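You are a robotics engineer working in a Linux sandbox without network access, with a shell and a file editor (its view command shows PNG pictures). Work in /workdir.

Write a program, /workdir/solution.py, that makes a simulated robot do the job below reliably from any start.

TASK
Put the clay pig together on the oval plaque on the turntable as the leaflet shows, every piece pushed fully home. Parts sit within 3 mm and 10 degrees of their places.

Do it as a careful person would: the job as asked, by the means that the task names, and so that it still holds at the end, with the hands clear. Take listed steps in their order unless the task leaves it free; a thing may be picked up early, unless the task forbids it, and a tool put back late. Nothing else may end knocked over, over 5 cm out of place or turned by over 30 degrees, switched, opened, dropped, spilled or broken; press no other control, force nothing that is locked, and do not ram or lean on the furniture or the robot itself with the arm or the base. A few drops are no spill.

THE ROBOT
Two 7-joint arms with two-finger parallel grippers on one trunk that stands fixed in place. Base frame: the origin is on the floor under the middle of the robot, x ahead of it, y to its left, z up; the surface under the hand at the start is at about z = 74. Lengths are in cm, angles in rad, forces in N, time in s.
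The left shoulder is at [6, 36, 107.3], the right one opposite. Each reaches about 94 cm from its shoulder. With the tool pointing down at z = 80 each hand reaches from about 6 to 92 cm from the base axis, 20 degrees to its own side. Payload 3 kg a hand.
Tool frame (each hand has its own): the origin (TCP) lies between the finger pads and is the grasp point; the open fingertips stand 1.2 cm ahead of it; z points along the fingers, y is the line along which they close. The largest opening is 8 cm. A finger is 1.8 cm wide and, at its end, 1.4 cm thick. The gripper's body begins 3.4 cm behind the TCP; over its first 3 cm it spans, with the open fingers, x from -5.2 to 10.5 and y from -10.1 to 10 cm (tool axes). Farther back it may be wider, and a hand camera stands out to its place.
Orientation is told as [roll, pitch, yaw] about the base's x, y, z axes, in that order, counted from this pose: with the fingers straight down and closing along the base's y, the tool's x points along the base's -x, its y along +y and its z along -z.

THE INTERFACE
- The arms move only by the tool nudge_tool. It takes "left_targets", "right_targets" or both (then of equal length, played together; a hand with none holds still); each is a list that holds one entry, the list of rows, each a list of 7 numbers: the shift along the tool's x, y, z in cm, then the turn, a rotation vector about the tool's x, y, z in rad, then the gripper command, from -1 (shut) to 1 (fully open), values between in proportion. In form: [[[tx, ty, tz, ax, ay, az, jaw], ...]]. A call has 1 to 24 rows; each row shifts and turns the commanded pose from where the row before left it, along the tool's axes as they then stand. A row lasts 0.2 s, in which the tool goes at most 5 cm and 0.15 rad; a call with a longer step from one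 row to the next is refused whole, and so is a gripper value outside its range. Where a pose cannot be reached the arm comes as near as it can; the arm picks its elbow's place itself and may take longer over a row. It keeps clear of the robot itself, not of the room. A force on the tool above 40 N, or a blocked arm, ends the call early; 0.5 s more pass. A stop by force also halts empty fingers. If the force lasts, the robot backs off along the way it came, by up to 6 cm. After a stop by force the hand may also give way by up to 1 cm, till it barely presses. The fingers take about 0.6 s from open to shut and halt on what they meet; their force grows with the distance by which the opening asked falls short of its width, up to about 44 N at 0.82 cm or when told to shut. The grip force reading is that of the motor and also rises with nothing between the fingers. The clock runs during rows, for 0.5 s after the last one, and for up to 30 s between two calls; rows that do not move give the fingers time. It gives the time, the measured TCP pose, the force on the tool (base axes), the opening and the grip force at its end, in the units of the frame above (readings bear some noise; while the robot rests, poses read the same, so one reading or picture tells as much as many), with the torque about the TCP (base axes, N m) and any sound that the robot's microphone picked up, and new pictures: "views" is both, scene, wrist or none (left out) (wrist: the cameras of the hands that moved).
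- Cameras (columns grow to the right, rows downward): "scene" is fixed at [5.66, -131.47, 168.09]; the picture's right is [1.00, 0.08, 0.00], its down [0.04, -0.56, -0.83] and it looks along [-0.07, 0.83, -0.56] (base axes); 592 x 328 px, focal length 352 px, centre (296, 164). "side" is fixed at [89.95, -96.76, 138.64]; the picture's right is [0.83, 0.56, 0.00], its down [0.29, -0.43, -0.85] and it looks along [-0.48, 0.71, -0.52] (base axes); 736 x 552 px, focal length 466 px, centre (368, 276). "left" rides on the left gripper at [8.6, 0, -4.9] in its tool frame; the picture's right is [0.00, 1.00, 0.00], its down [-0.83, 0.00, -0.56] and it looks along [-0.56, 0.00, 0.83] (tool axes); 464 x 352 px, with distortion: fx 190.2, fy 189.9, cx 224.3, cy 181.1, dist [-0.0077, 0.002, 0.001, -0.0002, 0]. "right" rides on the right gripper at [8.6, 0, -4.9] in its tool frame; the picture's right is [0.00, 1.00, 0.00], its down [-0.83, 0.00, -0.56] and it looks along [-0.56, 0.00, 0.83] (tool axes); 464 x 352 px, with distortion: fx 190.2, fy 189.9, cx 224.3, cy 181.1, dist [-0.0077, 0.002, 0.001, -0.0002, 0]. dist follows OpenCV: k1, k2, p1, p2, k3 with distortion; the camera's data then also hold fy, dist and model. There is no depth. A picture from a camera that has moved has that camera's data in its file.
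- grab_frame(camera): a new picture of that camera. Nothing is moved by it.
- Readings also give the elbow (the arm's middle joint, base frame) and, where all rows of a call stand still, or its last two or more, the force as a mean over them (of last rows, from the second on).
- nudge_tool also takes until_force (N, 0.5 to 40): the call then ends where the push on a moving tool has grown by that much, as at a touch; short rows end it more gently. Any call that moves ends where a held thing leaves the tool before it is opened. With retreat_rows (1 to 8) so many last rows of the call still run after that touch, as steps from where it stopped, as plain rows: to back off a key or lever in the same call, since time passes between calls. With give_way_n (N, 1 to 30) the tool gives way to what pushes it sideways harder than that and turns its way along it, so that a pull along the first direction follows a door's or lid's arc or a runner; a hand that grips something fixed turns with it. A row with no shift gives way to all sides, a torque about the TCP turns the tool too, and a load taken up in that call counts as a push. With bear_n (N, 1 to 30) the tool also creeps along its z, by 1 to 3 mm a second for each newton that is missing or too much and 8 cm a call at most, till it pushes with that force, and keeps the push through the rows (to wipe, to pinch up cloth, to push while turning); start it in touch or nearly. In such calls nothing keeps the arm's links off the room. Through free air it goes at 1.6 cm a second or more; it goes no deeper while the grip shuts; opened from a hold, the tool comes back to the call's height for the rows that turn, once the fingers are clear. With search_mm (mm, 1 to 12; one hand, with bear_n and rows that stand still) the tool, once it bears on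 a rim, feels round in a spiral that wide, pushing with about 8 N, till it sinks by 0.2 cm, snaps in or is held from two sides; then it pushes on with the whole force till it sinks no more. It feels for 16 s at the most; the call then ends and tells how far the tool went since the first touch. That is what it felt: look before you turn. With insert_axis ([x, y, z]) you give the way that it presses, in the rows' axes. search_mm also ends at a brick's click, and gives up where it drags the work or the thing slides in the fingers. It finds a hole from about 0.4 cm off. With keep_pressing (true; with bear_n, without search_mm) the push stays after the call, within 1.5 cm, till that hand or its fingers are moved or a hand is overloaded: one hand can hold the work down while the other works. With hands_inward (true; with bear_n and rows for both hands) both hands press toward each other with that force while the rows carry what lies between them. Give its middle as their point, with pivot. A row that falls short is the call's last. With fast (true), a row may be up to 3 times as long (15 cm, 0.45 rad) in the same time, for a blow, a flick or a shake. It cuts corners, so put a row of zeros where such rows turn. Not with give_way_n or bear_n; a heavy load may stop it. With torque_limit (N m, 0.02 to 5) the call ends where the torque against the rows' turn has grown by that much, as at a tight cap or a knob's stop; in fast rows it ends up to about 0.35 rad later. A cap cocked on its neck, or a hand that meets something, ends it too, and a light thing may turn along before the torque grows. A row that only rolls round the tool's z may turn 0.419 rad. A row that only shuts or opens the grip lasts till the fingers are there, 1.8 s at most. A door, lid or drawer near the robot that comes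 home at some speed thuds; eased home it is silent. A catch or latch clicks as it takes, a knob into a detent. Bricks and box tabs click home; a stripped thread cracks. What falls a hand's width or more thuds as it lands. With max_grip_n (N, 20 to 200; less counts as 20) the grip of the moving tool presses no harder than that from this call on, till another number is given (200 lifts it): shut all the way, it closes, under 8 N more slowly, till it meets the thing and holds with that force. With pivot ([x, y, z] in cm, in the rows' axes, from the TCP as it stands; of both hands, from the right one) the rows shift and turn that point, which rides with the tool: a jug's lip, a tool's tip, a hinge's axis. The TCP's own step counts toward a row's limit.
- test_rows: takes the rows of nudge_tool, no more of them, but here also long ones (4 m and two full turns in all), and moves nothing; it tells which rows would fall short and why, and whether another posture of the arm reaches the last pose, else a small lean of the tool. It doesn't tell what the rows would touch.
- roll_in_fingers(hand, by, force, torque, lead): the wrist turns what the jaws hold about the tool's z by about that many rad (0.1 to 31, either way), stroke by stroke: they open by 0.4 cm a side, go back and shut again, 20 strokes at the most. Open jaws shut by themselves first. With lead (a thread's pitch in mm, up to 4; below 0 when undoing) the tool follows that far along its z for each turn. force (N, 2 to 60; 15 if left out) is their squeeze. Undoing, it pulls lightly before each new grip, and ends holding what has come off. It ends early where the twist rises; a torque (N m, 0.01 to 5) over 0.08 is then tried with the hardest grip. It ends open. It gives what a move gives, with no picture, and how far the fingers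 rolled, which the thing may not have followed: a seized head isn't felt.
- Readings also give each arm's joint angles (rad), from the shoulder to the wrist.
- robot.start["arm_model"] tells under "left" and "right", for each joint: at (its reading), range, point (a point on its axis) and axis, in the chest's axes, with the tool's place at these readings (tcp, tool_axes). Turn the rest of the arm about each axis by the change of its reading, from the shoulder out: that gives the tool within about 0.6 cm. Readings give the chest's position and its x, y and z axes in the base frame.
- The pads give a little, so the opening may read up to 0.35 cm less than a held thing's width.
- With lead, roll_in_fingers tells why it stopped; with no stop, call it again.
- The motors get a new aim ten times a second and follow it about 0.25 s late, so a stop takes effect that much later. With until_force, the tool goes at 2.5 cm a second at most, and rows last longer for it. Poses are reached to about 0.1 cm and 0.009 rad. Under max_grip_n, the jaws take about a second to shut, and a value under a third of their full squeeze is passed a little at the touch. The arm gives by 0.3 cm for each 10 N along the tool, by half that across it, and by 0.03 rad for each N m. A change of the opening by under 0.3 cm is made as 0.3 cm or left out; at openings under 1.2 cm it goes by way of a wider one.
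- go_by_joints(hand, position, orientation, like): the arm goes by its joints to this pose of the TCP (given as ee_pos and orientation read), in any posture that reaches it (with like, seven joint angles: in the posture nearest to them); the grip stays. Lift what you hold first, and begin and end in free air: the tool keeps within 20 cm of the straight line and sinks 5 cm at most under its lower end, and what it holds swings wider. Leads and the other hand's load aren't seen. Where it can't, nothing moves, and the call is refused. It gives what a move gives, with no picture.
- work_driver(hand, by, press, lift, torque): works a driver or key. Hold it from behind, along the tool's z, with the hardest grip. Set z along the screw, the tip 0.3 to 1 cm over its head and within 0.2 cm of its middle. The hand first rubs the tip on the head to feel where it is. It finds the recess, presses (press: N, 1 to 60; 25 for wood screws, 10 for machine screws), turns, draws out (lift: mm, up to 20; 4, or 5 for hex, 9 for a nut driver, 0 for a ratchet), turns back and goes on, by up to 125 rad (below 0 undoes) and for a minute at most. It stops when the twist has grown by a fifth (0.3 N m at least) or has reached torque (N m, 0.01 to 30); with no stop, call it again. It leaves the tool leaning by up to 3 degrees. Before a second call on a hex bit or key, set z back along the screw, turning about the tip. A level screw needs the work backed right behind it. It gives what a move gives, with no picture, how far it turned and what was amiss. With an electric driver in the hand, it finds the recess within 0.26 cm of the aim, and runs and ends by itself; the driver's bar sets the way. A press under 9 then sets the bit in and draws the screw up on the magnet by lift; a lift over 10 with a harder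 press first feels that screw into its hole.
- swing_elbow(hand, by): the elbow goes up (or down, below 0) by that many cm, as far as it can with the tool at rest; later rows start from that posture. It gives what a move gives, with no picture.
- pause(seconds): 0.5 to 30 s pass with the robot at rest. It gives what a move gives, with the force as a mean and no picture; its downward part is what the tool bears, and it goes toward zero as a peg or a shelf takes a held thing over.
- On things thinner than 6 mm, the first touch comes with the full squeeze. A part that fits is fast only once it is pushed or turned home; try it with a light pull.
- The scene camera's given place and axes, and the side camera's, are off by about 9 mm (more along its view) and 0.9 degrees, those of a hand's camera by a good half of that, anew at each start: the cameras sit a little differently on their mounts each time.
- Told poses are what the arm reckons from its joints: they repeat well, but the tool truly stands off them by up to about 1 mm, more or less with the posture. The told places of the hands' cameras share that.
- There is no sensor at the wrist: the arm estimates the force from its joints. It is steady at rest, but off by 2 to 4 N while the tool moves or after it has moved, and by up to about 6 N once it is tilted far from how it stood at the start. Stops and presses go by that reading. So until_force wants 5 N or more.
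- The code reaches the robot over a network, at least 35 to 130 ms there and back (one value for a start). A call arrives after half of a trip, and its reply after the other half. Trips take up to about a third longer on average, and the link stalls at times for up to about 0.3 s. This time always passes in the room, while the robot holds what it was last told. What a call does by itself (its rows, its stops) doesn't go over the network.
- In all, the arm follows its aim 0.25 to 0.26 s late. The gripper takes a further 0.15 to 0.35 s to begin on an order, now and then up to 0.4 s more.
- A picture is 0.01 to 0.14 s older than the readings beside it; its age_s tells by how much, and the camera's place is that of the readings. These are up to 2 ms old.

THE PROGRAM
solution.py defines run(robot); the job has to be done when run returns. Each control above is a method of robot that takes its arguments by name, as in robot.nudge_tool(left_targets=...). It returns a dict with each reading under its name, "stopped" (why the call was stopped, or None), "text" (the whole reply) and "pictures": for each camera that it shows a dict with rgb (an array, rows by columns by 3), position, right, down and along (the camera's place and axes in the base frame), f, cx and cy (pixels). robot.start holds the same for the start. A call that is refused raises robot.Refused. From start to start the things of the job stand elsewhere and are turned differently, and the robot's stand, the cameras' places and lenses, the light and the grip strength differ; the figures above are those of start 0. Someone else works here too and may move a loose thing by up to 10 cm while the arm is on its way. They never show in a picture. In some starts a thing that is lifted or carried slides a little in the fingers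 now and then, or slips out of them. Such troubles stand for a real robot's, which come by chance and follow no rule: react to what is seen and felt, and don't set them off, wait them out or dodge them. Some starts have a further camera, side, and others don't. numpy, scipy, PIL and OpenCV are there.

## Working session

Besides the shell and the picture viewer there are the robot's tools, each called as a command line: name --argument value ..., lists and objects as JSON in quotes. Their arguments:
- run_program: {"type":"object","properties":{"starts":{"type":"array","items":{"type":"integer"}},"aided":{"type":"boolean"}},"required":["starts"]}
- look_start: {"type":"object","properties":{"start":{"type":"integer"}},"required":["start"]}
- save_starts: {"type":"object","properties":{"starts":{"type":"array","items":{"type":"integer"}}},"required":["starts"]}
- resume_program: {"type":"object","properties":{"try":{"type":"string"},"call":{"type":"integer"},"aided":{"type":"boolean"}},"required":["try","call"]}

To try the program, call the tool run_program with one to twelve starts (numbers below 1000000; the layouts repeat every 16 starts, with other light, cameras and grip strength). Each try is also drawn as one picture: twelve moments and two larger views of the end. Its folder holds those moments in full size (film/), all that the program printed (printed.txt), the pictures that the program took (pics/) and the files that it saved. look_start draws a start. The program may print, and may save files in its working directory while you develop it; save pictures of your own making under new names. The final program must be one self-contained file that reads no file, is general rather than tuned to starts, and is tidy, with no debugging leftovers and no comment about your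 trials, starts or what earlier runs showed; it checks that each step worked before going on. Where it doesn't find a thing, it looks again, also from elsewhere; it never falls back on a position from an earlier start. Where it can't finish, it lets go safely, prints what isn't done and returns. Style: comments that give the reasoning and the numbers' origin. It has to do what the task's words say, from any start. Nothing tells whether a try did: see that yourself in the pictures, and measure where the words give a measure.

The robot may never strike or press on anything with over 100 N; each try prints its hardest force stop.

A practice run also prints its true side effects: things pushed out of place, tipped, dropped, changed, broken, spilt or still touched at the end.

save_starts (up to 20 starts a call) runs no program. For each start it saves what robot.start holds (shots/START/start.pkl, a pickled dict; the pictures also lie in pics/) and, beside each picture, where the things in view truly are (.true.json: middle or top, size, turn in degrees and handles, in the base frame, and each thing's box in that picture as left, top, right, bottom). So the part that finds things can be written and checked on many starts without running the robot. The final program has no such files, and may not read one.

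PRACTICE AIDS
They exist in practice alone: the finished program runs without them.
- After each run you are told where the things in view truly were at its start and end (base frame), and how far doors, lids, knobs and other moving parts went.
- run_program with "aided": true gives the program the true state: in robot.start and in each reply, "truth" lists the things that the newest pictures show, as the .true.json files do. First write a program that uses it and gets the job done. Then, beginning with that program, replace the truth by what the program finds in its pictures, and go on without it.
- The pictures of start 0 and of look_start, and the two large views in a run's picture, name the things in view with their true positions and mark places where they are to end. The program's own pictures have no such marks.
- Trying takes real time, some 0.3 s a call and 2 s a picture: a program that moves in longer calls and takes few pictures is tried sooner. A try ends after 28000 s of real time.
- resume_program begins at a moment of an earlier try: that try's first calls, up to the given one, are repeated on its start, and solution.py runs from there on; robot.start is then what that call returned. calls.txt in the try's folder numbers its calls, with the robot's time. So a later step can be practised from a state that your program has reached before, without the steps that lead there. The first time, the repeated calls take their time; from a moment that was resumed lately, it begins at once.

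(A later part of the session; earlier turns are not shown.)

View /workdir/v/a.png

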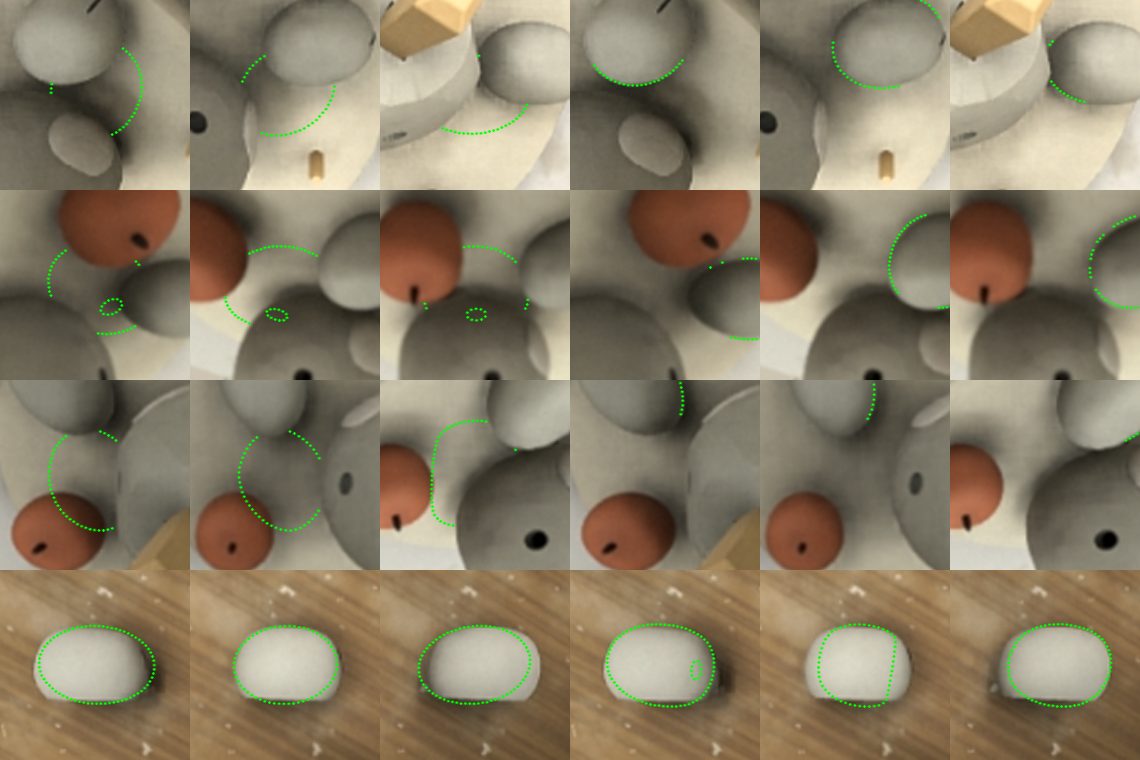

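```bash
cd /workdir && mkdir -p bak/src_021 && cp src/* bak/src_021/ && wc -l src/* && cat src/k_find.py
```

```text
   104 src/a_maths.py
    89 src/b_kin.py
    95 src/c_solid.py
   113 src/d_parts.py
   277 src/e_view.py
   187 src/f_room.py
   243 src/g_rig.py
   355 src/h_plan.py
    84 src/i_scene.py
   109 src/j_eyes.py
   321 src/k_find.py
   149 src/m_job.py
   426 src/n_work.py
  2552 total
# ----------------------------------------------------------------------------------------------
# Telling the loose parts. The pictures carve out the space that is filled with something of a
# part's colour; shapes are tried on each lump, fitted to the edges and judged by their pixels; and
# the kit's list decides between them.
# ----------------------------------------------------------------------------------------------
VOXEL = 0.3


def part_likeness(rgb, ground):
    """How much pixels look like clay and like the red parts. Dust on the wood is half as grey. Plate and
    plaque are as grey as the clay, but lighter: ground tells how light, where they lie behind."""
    light, warmth, redness = tones(rgb)
    red = step((redness - 0.14) / 0.05)
    return step((0.31 - warmth) / 0.07) * step((ground - light - 0.15) / 0.06) * (1 - red), red


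def backdrop(room, view, pixels, known, raised):
    """For each pixel: how far the sight is free, or zero if a part would not stand out there; the colour
    of the thing behind; and its lightness if it is the plate's or plaque's top and raised parts are sought."""
    eye, rays = view.T[:3, 3], view.rays(pixels)
    far, behind = first_hits(view.screens + room.furniture() + [room.plaque] + room.built + list(known), eye, rays)
    far, ground = np.minimum(far, 200), np.full(len(rays), 9.0)
    plain = np.isin(behind, ("", "wood")) & room.meets_table(eye, rays)
    for colour, height in (("white", PLATE_Z), ("cream", PLATE_Z + PLAQUE_TOP)):
        top = (behind == colour) & (np.abs(eye[2] + far * rays[:, 2] - height) < 0.1)
        if raised and top.any():
            ground[top], plain[top] = np.percentile(tones(view.sample(pixels[top]))[0], 65), True
    return far * plain, behind, ground


def carve(room, views, low, high, known=()):
    """For each voxel of the box between the corners how surely it is clay and how surely red."""
    axes = [np.arange(a, b, VOXEL) for a, b in zip(low, high)]
    points = grid(*axes).astype(np.float32)
    alive = np.flatnonzero(room.on_table(points) & (room.distance(points) > -0.3))
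    sums = np.zeros((len(points), 4), np.float32)           # clay, red, weight, and pictures
    for view in views:
        sight, _, ground = backdrop(room, view, view.coarse_pixels(), known, low[2] > BLOCK_Z)
        maps = np.dstack([*part_likeness(view.rgb, view.spread_least(ground)), view.spread_least(sight)])
        pixels, far = view.project(points[alive]), np.linalg.norm(points[alive] - view.T[:3, 3], axis=1)
        clay, red, free = view.sample(pixels, maps.astype(np.float32)).T
        seen = view.holds(pixels) & (free > far)
        sums[alive] += np.c_[clay, red, np.ones(len(far)), far / 25] * (seen * 25 / far)[:, None]
        alive = alive[sums[alive, 2] - sums[alive, :2].sum(1) < 0.9 + 0.3 * sums[alive, 2]]
    share = np.zeros((len(points), 2), np.float32)
    share[alive] = sums[alive, :2] / np.maximum(sums[alive, 2:3], 0.8) * (sums[alive, 3:] > 1.5)
    return share.reshape(*map(len, axes), 2)


class Patch:
    """The pixels of a picture round a spot, with their votes for each colour against bare wood."""

    def __init__(self, room, view, centre, radius, known=()):
        self.view, self.eye, scale = view, view.T[:3, 3], view.scale(centre)
        rim = view.project(centre + ball(0, radius))
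        stride = max(1.0, scale / 11)
        columns, rows = (np.arange(a, b, stride) for a, b in zip(np.maximum(rim.min(0), 1),
                                                                 np.minimum(rim.max(0), view.size - 2)))
        self.weight = 0
        if min(len(rows), len(columns)) < 5 or place(inverse(view.T), centre)[2] < 3:
            return
        pixels = grid(rows, columns)[:, ::-1]
        rays, rgb = view.rays(pixels), view.sample(pixels)
        sight, behind, ground = backdrop(room, view, pixels, known, centre[2] > PLATE_Z)
        off = np.linalg.norm(np.cross(centre - self.eye, rays), axis=1)
        clear = (sight > np.linalg.norm(centre - self.eye) - 1) & (off < radius)
        light, warmth, redness = tones(rgb)
        clay, red = part_likeness(rgb, ground)
        table = clear & (behind == "") & (warmth > 0.45)
        bright = step((light - np.median(light[table] if table.any() else light) - 0.16) / 0.07)
        dowel = np.where(behind == "", bright * (1 - clay - red), looks_like("wood", light, warmth, redness))
        size = int(scale / stride) | 1
        spot = cv2.morphologyEx(light.reshape(len(rows), -1).astype(np.float32), cv2.MORPH_BLACKHAT,
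                                cv2.getStructuringElement(cv2.MORPH_ELLIPSE, (size, size))).ravel()
        dark = step((spot - 0.35) / 0.12)
        # Dowels and holes are small, but they tell which way a part points: they count double.
        votes = {"clay": 2 * clay - 1 - 0.5 * dark * clay, "red": 2 * red - 1, "white": clay - 0.3,
                 "wood": 2 * (dowel - 0.25) * (behind != "wood") - clay - red,
                 "dark": 3 * np.maximum(dark, 0.5 * (1 - clay - red)) - 1}
        area = (stride * np.linalg.norm(centre - self.eye) / view.focal[0]) ** 2 * (rays @ view.T[:3, 2]) ** 3
        self.rays, self.area = rays[clear], area[clear]
        self.votes = {colour: vote[clear] * self.area for colour, vote in votes.items()}
        self.share = self.area.sum() / (np.pi * radius ** 2)
        self.weight = min(scale, 14) ** 2 * (self.area[off[clear] < 1.0].sum() > 0.6)

    def judge(self, thing):
        """The votes that the thing gets, its area in sight and its whole area, in square cm."""
        colours = first_hits([thing], self.eye, self.rays)[1]
        return np.array([sum(vote[colours == colour].sum() for colour, vote in self.votes.items()),
                         self.area[colours != ""].sum()])


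def patches_at(room, views, centre, radius, known=(), most=5):
    near = sorted((view for view in views if view.holds(view.project(centre), -10)), key=lambda v: -v.scale(centre))
    patches = [patch for patch in (Patch(room, view, centre, radius, known) for view in near[:most + 2]) if patch.weight]
    return sorted(patches, key=lambda patch: -patch.weight * patch.share)[:most]


def verdict(thing, patches):
    """The votes for the thing as a mean over the patches, and as a share of all that it could get."""
    weights = np.array([patch.weight for patch in patches])
    votes, areas = np.array([patch.judge(thing) for patch in patches]).T
    whole = np.minimum(np.array([patch.share for patch in patches]) + 0.25, 1)
    return weights @ votes / (weights @ whole), weights @ votes / max(weights @ areas, 1e-6)


@functools.cache
def attitudes(kind):
    """Ways in which the kind may lie, as poses with its middle over the origin and its lowest point
    at z = 0; which of them are usual; and points inside it and in a shell round it."""
    size, solids = KINDS[kind], [solid for solid in SHAPES[kind] if solid.colour != "dark"]
    tilts = sorted({0, 30, 60, 90, 120, 150, 180} | set(size.tilts))
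    rolls = (0, 45, 90, 135) if size.width != size.depth else (0,)
    yaw, tilt, roll = np.array([(yaw, tilt, roll) for tilt in tilts for roll in rolls for yaw in range(0, 360, 15)
                                if 0 < tilt < 180 or (roll == 0 and yaw < (180 if len(rolls) > 1 else 1))]).T
    rot = about(2, yaw * DEG) @ about(0, tilt * DEG) @ about(2, roll * DEG)
    at = -rot @ solids[0].middle
    at[:, 2] = -(rot[:, 2] @ np.concatenate([solid.points for solid in solids]).T).min(1)
    points = np.random.default_rng(0).uniform(-1, 1, (2500, 3)) * (solids[0].radius + 0.6) + solids[0].middle
    depth = solids[0].outside(points)
    probes = np.r_[points[depth < -0.1][:40], points[(depth > 0.15) & (depth < 0.6)][:40]]
    return pose(rot, at), np.isin(tilt, size.tilts) & (roll == 0), probes


def guesses(room, kind, filled, low, seed, most=3):
    """The best few ways, with axes well apart, to lay the kind into the filled voxels at the seed."""
    poses, usual, probes = attitudes(kind)
    floors = np.unique([room.floor(seed, inset) for inset in (-1.2, 0, 1.2)])
    shifts = grid(*[np.arange(-2, 3) * VOXEL] * 2, floors) + [*seed[:2], 0]
    strides = np.array(filled.strides) // filled.itemsize
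    offsets, bases = ((np.rint(p / VOXEL) @ strides).astype(np.int32) for p in (place(poses, probes), shifts - low))
    match = np.stack([filled.take(offsets + base, mode="clip") @ np.repeat([0.025, -0.01], 40) for base in bases], 1)
    score, out = match.max(1) + 0.1 * usual, []
    while len(out) < most and score.max() > max([0.3] + [best - 0.2 for best, _, _ in out]):
        i = score.argmax()
        out.append((score[i], thing_at(kind, shifted(poses[i], shifts[match[i].argmax()])), usual[i]))
        score[(angle_between(poses[:, :3, 2], poses[i, :3, 2]) < 50 * DEG) & (usual <= usual[i])] = 0
    return out


def lies_as_usual(thing):
    size, (across, _, up) = KINDS[thing.kind], thing.T[2, :3]
    return (min(abs(np.arccos(np.clip(up, -1, 1)) / DEG - np.array(size.tilts))) < 3
            and (size.width == size.depth or abs(across) < 0.05))


def resting_belief(usual):
    return belief((0.5, 0.5, 0.004), (0.003, 0.003, 0.3)) if usual else belief((0.5, 0.5, 0.1), 0.2)


def turn_to_marks(thing, views, any_way):
    """Turns a rounded part about its axis, or any way, till its dark marks lie on dark spots."""
    marks = np.array([solid.middle for solid in thing.solids if solid.colour == "dark"])
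    centre = thing.solids[0].middle
    turns = about(2, np.arange(0, 360, 6) * DEG)
    if any_way:
        turns = np.r_[turns, Rotation.random(12000, random_state=0).as_matrix()]
    poses = thing.T @ pose(turns, centre - turns @ centre)
    points, score = place(poses, marks), np.zeros(len(poses))
    for view in views:
        size = int(view.scale(middle(thing)) * 1.3) | 1
        spots = cv2.morphologyEx(tones(view.rgb)[0], cv2.MORPH_BLACKHAT, np.ones((size, size), np.uint8))
        spots = cv2.GaussianBlur(np.minimum(spots, 0.8), (0, 0), size / 7)
        facing = np.sum(unit(points - middle(thing)) * unit(view.T[:3, 3] - points), -1)
        score += ((view.sample(view.project(points), spots) - 0.15) * np.clip(2 * facing - 0.5, 0, 1)).sum(1)
    thing.T = poses[score.argmax()]


def nostrils(snout, view, others):
    """Fits two dark ovals, blurred as the picture blurs them, to the snout's face. Returns the turn about
    its axis that they ask for, how unsure that is, and how dark the fainter one is; None without sight."""
    face = shifted(snout.T, SNOUT_TOP * snout.T[:3, 2])
    eye, rim = place(inverse(face), view.T[:3, 3]), lathe([(0, 0.85)], sides=8)
    facing, pixels = unit(eye)[2], view.project(rim, face)
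    if (facing < 0.25 or not view.holds(pixels).all() or view.scale(face[:3, 3]) < 7
            or not unhidden(view.T, place(face, rim), view.screens + others).all()):
        return None
    points = grid(*[np.arange(-0.9, 0.91, 0.06)] * 2, [0])
    points = points[np.linalg.norm(points, axis=1) < 0.88]
    light = tones(view.sample(view.project(points, face)))[0]
    slope = np.diff(view.project([EX, 0 * EX, EY], face), axis=0)
    blur, ramps = 0.7 ** 2 * np.linalg.inv(slope @ slope.T * [[1, -1], [-1, 1]]), np.c_[points[:, :2], np.ones(len(points))]

    def misfit(guess):
        rot = about(2, guess[0])[:2, :2]
        shape = np.linalg.inv(rot @ np.diag([0.11, 0.16]) ** 2 @ rot.T + blur)
        ovals = [np.exp(-0.5 * np.sum(d @ shape * d, 1)) for d in
                 (points[:, :2] - guess[1:] - side * NOSTRIL_AT * rot[:, 0] for side in (1, -1))]
        terms = np.c_[np.transpose(ovals), ramps]
        amounts = np.linalg.solve(terms.T @ terms, terms.T @ light)
        return light - terms @ amounts, -amounts[:2].max()

    starts = grid(np.arange(-90, 90, 20) * DEG, [-0.2, 0, 0.2], [-0.2, 0, 0.2])
    first = min(starts, key=lambda guess: (lambda rest, dark: rest.std() + (dark < 0))(*misfit(guess)))
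    best = optimize.least_squares(lambda guess: misfit(guess)[0], first, max_nfev=15).x
    rest, dark = misfit(best)
    # A quarter of a pixel between the two nostrils, and what a degree of error in the axis does to a slanted view.
    doubt = np.hypot(0.25 / (2 * NOSTRIL_AT * view.scale(face[:3, 3])), DEG) / facing
    return wrap(2 * best[0]) / 2, doubt, dark * (rest.std() < 0.3 * dark)


def read_nostrils(snout, views, others):
    """Turns the snout to its nostrils. Tells whether they show; None if its face is in no picture."""
    readings = [reading for reading in (nostrils(snout, view, others) for view in views) if reading]
    votes = [np.exp(2j * roll) / doubt ** 2 for roll, doubt, dark in readings if dark > 0.3]    # they are 0.5 to 1.4 dark
    snout.T = snout.T @ pose(about(2, np.angle(sum(votes)) / 2))
    return bool(votes) if readings else None


def read_cleft(trotter, views, others):
    """Turns the trotter to its cleft, a dark line under 1 mm wide up the middle of one end. Tells whether
    either end shows."""
    points, normals = tokens(trotter)
    x, z = grid(np.arange(-10, 11) * 0.05, np.linspace(0.75, 1.45, 8)).T
    y, votes = TROTTER_STRETCH * np.sqrt((1.225 - 0.4 * (z - 0.95) ** 2) ** 2 - x ** 2), []
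    for view in views:
        plain = ((np.sum(unit(view.T[:3, 3] - points) * normals, 1) > 0.5) & (view.scale(points) > 7.5)
                 & view.holds(view.project(points), 8) & unhidden(view.T, points, view.screens + others))
        for end in np.array([-1, 1])[plain]:
            across = tones(view.sample(view.project(np.c_[x, end * y, z], trotter.T)))[0].reshape(21, -1).mean(1)
            dip = np.max(np.minimum(across[:-8], across[8:]) - across[4:-4])
            votes.append(-end * np.clip(dip - 0.17, -0.12, 0.25))      # it is 0.3 to 0.8 deep, shading under 0.1
    trotter.T = trotter.T @ pose(about(2, np.pi * (sum(votes) < 0)))
    return bool(votes)


def tokens(thing):
    """Where a trotter's cleft may be and a snout's nostrils are, and which way those spots face."""
    points, normals = ([(0, -1.65, 1.1), (0, 1.65, 1.1)], [-EY, EY]) if thing.kind == "trotter" else ([1.5 * EZ], [EZ])
    return place(thing.T, points), np.array(normals) @ thing.T[:3, :3].T


def read_tokens(thing, views, others):
    """The outline does not tell how a trotter or a snout is turned, nor always which end of a snout is
    which. Turns them to their marks, and tells whether the pictures show these."""
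    if thing.kind == "trotter":
        return read_cleft(thing, views, others)
    shown = read_nostrils(thing, views, others)
    if not shown:
        reverse = thing_at("snout", thing.T @ pose(about(0, np.pi), SNOUT_TOP * EZ))
        shown_there = read_nostrils(reverse, views, others)
        edges = [refit(thing_at("snout", T), views, others, belief(0.05, 0.03))[0] for T in (thing.T, reverse.T)]
        if shown_there or (shown is False and edges[1] > edges[0]):
            thing.T, shown = reverse.T, shown_there
    return bool(shown)


def silhouette(thing, view):
    return cv2.convexHull(view.project(thing.solids[0].points, thing.T).astype(np.float32))


def explained(spots, thing, views):
    """Which of the spots lie before, in or behind the thing in most of the pictures."""
    count = np.zeros(len(spots))
    for view in views:
        mask, ring = np.zeros(view.size[::-1], np.uint8), silhouette(thing, view).round().astype(np.int32)
        cv2.polylines(cv2.fillConvexPoly(mask, ring, 1), [ring], True, 1, int(0.7 * view.scale(middle(thing))) + 1)
        count += view.sample(view.project(spots), mask)
    return count > 0.55 * len(views)


@dataclass
class Candidate:
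    thing: Thing
    score: float
    views: list

    def overlap(self, second):
        """The share of its pixels that the second one claims as well."""
        rings = [(silhouette(self.thing, view), silhouette(second.thing, view)) for view in self.views]
        return np.mean([cv2.intersectConvexConvex(a, b)[0] / max(cv2.contourArea(a), 1) for a, b in rings])


def try_shapes(room, rough, patches):
    """Fits the rough guesses at one spot, and returns the best candidate of each kind."""
    views, best, others = [patch.view for patch in patches], {}, [room.turntable, room.block, room.plaque] + room.built
    for _, thing, usual in sorted(rough, key=lambda guess: -guess[0] * guess[1].solids[0].radius):
        if np.pi * thing.solids[0].radius ** 2 < 0.5 * max([0] + [found.score for found in best.values()]):
            continue
        fit([thing], views, others, [resting_belief(usual)], (4, 2))
        if thing.kind in ("body", "head", "snout") or (thing.kind in ("trotter", "apple") and not usual):
            turn_to_marks(thing, views, not usual and thing.kind != "snout")
            fit([thing], views, others, [resting_belief(usual)], (2.5, 1.5))
        score, quality = verdict(thing, patches)
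        score *= 1 if usual else 0.95
        if quality > 0.3 and (thing.kind not in best or score > best[thing.kind].score):
            best[thing.kind] = Candidate(thing, score, views)
    return list(best.values())


def recognise(room, views, wanted, low, high, known=()):
    """Finds parts of the wanted kinds (a list, with repeats) in the box between the corners."""
    share, found = carve(room, views, low, high, known), []
    for channel, colour in enumerate(("clay", "red")):
        kinds = [kind for kind in dict.fromkeys(wanted) if SHAPES[kind][0].colour == colour]
        filled = step((share[..., channel] - 0.62) / 0.15)
        smooth = ndimage.gaussian_filter(filled, 0.45 / VOXEL)
        spots = low + VOXEL * np.argwhere(smooth > 0.25)
        heights = (smooth + 0.3 * ndimage.distance_transform_edt(smooth > 0.5, VOXEL))[smooth > 0.25]
        heights *= spots[:, 2] < room.floor(spots, -1) + 3.1        # no part has its middle higher
        while kinds and np.any(heights > 0.25):
            seed = spots[heights.argmax()]
            heights[np.linalg.norm(spots - seed, axis=1) < 1.0] = 0
            rough = [guess for kind in kinds for guess in guesses(room, kind, filled, low, seed)]
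            large = any(KINDS[thing.kind].width > 4 for _, thing, _ in rough)
            patches = patches_at(room, views, seed, 4.6 if large else 3.6, known) if rough else []
            tried = try_shapes(room, rough, patches) if patches else []
            if tried:
                best = max(tried, key=lambda candidate: candidate.score)
                heights[explained(spots, best.thing, best.views)] = 0
                found += tried
    if not found:
        return []
    rows = [[candidate.thing.kind == kind for candidate in found] for kind in KINDS]
    rows += [[candidate is a or candidate is b for candidate in found] for a, b in itertools.combinations(found, 2)
             if SHAPES[a.thing.kind][0].colour == SHAPES[b.thing.kind][0].colour
             and np.linalg.norm(middle(a.thing) - middle(b.thing)) < 10 and max(a.overlap(b), b.overlap(a)) > 0.4]
    limits = [wanted.count(kind) for kind in KINDS] + [1] * (len(rows) - len(KINDS))
    chosen = optimize.milp([-candidate.score for candidate in found], integrality=1, bounds=optimize.Bounds(0, 1),
                           constraints=optimize.LinearConstraint(np.array(rows, float), ub=limits)).x
    return [candidate.thing for candidate, taken in zip(found, chosen) if taken > 0.5]
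```

```bash
cd /workdir && cat src/m_job.py
```

```text
# ----------------------------------------------------------------------------------------------
# Knowing where things are
# ----------------------------------------------------------------------------------------------
ON_A_TOP = belief((2, 2, 0.01), (0.001, 0.001, 0.1))
LEAFLET_BELIEF = belief((2, 2, 0.2), (0.01, 0.02, 0.1))
ON_THE_PLATE = belief((0.5, 0.5, 0.002), (0.0005, 0.0005, 0.05))
GOOD_FIT = 0.45             # the share of a part's outline that lies on edges where it really is
LYING_MOVES = [(0, 0, 0, 0, 0, a * DEG) for a in (15, -15)]


class Lookout:
    def __init__(self, rig):
        self.rig, self.eyes = rig, Eyes(rig)

    def find_furniture(self):
        views = self.eyes.first
        turntable = thing_at("turntable", find_turntable(views)[0])
        block, leaflet, plaque = (thing_at(kind, find(views, turntable)[0]) for kind, find in
                                  (("block", find_block), ("leaflet", find_leaflet), ("plaque", find_plaque)))
        self.eyes.calibrate(views, [turntable, block, leaflet], [belief((2, 2, 0.03), 0.002), ON_A_TOP, LEAFLET_BELIEF],
                            [], (6, 3, 1.5))
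        self.room = self.rig.room = Room(turntable, block, leaflet, plaque)

    def floor_cells(self, reach=0):
        """Points just over the table where parts are laid out; with reach, also that much farther out and
        under the plate, where one may have rolled."""
        cells = grid(np.arange(TABLE_FRONT + 2, 24 + reach, 2.5), np.arange(-47.5 - reach, 48 + 1.5 * reach, 2.5), [0])
        cells[:, :2] += self.room.centre
        cells[:, 2] = self.room.floor(cells) + 0.7
        return cells[(self.room.beyond_plate(cells) > -1.5 - reach / 3) & (self.room.distance(cells) > 0)]

    def survey(self, again=False):
        """Pictures of the whole table, each hand taking its own side; again, from other places."""
        cells, views = self.floor_cells(7 * again), []
        for hand in HANDS:
            side = self.rig.arms[hand].side
            foci = grid([-11, 0, 13], side * np.array([3, 18, 34]), [BOARD_Z]) + np.r_[self.room.centre, 0]
            foci += again * self.rig.dice.normal((2, 4 * side, 0), (4, 4, 0), foci.shape)
            self.rig.park(other(hand))
            self.eyes.study(hand, cells[side * (cells[:, 1] - self.room.centre[1]) > -1], views, [23], 12.3, foci=foci,
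                            floor=PLATE_Z + 2)
        return views

    def settle_furniture(self, views):
        room = self.room
        fixed = [belief((2, 2, 0.01), 0.001), ON_A_TOP]
        self.eyes.calibrate(views, [room.turntable, room.block], fixed, [room.leaflet], (10, 6, 3))
        room.plaque.T = find_plaque(views, room.turntable)[0]
        self.eyes.calibrate(views, [room.turntable, room.block, room.plaque], fixed + [ON_A_TOP], [room.leaflet],
                            (4, 2, 1.5))
        room.centre = room.turntable.T[:2, 3].copy()
        fit([room.leaflet], views, [room.turntable, room.plaque], [LEAFLET_BELIEF], (6, 3, 2))

    def missing(self):
        kinds = [kind for kind, _, _ in STEPS]
        for thing in self.room.built + self.room.loose + [load for load in self.rig.load.values() if load]:
            kinds.remove(thing.kind)
        return kinds

    def find_parts(self, views, centre=None, radius=60, raised=False):
        """Adds those of the missing parts that the pictures show round the centre, on the table or, if
        raised, on the plate. A known part that they do not bear out may have been moved there by up to 10 cm,
        so it is looked for as well."""
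        room = self.room
        centre = room.centre if centre is None else centre[:2]
        low = np.r_[np.maximum(centre - radius, room.centre + (TABLE_FRONT, TABLE_END)), (PLATE_Z if raised else TABLE_Z) - 0.2]
        high = np.r_[np.minimum(centre + radius, room.centre + (TABLE_BACK - 4, WALL_Y)), low[2] + 8]
        unsure = [part for part in room.loose if np.abs(middle(part)[:2] - centre).max() < radius + 10
                  and not raised and not self.borne_out(part, views)]
        room.loose = [part for part in room.loose if part not in unsure]
        found = recognise(room, views, self.missing(), low, high, room.loose)
        room.loose += found
        for part in sorted(unsure, key=lambda part: -np.linalg.norm(middle(part)[:2] - centre)):
            if part.kind in self.missing() and all(np.linalg.norm(middle(part) - middle(new)) > 1.5 for new in found):
                room.loose.append(part)

    def nearer_hand(self, point):
        return min(HANDS, key=lambda hand: np.linalg.norm(self.rig.arms[hand].shoulder - point))

    def look(self, points, *how, **options):
        """Pictures of the points by the nearer hand or, if that one gets none, by the other."""
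        views, first = [], self.nearer_hand(points.mean(0))
        for hand in (first, other(first)):
            if not views:
                self.rig.park(other(hand))
                self.eyes.study(hand, points, views, *how, **options)
        return views

    def search(self, centre, radius):
        """Looks for missing parts on the table round the centre."""
        cells = self.floor_cells(7)
        cells = cells[np.linalg.norm((cells - centre)[:, :2], axis=1) < radius]
        views = self.look(cells, [16 + radius / 2], 13, most=4, floor=PLATE_Z) if len(cells) else []
        if len(views) > 1:
            self.find_parts(views, centre, radius + 3)

    def search_plate(self):
        """Looks for missing parts on the plate and the plaque, from all round the pig."""
        room = self.room
        cells = place(room.turntable.T, lathe([(0, radius) for radius in (4.5, 7, 9.5, 12)], sides=16))
        cells[:, 2] = room.floor(cells) + 0.7
        foci = place(room.turntable.T, lathe([(1, 5)], sides=4))
        views = self.look(cells, [20, 26], 13, normals=EZ, foci=foci, most=5, floor=PLATE_Z + 4)
        fit([room.plaque], views, room.furniture(), [ON_THE_PLATE], (8, 4, 2), riders=room.built)
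        self.find_parts(views, room.turntable.T[:3, 3], PLATE_RADIUS + 1, raised=True)

    def beside(self, part):
        return [thing for thing in self.room.furniture() + self.room.things() if thing is not part]

    def match(self, part, views, moves=LYING_MOVES):
        """Fits a loose part to pictures. The ways in which it usually lies have a start on the others."""
        usual = lies_as_usual(part)
        share, count = refit(part, views, self.beside(part), resting_belief(usual), moves)
        return share - 0.06 * (not usual), count

    def borne_out(self, part, views):
        T, share = part.T, self.match(part, views, ())[0]
        part.T = T
        return share > GOOD_FIT

    def confirm(self, part, views):
        """A part that is not there any more is struck off."""
        share, count = self.match(part, views)
        if share < GOOD_FIT and count > 25:
            self.room.loose.remove(part)
            raise Setback(f"the {part.kind} is not where it was seen", middle(part))

    def inspect(self, part):
        """A close look at a loose part from two sides, or from more if it does not look as expected."""
        room, centre, views = self.room, middle(part), []
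        hand, points = self.nearer_hand(centre), place(part.T, part.solids[0].points[::29])
        distances = np.array([12, 16]) + 1.5 * part.solids[0].radius
        self.rig.park(other(hand))
        self.eyes.study(hand, points, views, distances, 14.5, [part], most=2)
        if self.match(part, views)[0] < 0.66:
            self.eyes.study(hand, points, views, distances, 17, [part], most=2)
            room.loose.remove(part)
            rivals = recognise(room, views, [part.kind], centre - (4, 4, 3), centre + 4, list(room.loose))
            # An ear's outline is nearly a triangle and a tail's nearly a bar, so each is tried all the way round.
            moves = grid(*[[0]] * 5, np.arange(30, 360, 30) * DEG)
            part.T = max([part] + rivals, key=lambda rival: self.match(rival, views, moves)[0]).T
            room.loose.append(part)
        for _ in range(2 * (part.kind in MARKED)):
            if not read_tokens(part, views, self.beside(part)):
                points, normals = tokens(part)
                self.eyes.study(hand, points, views, distances, 8, [part], normals, centre[None], 1, pitches=LOW_PITCHES)
        self.confirm(part, views)
```

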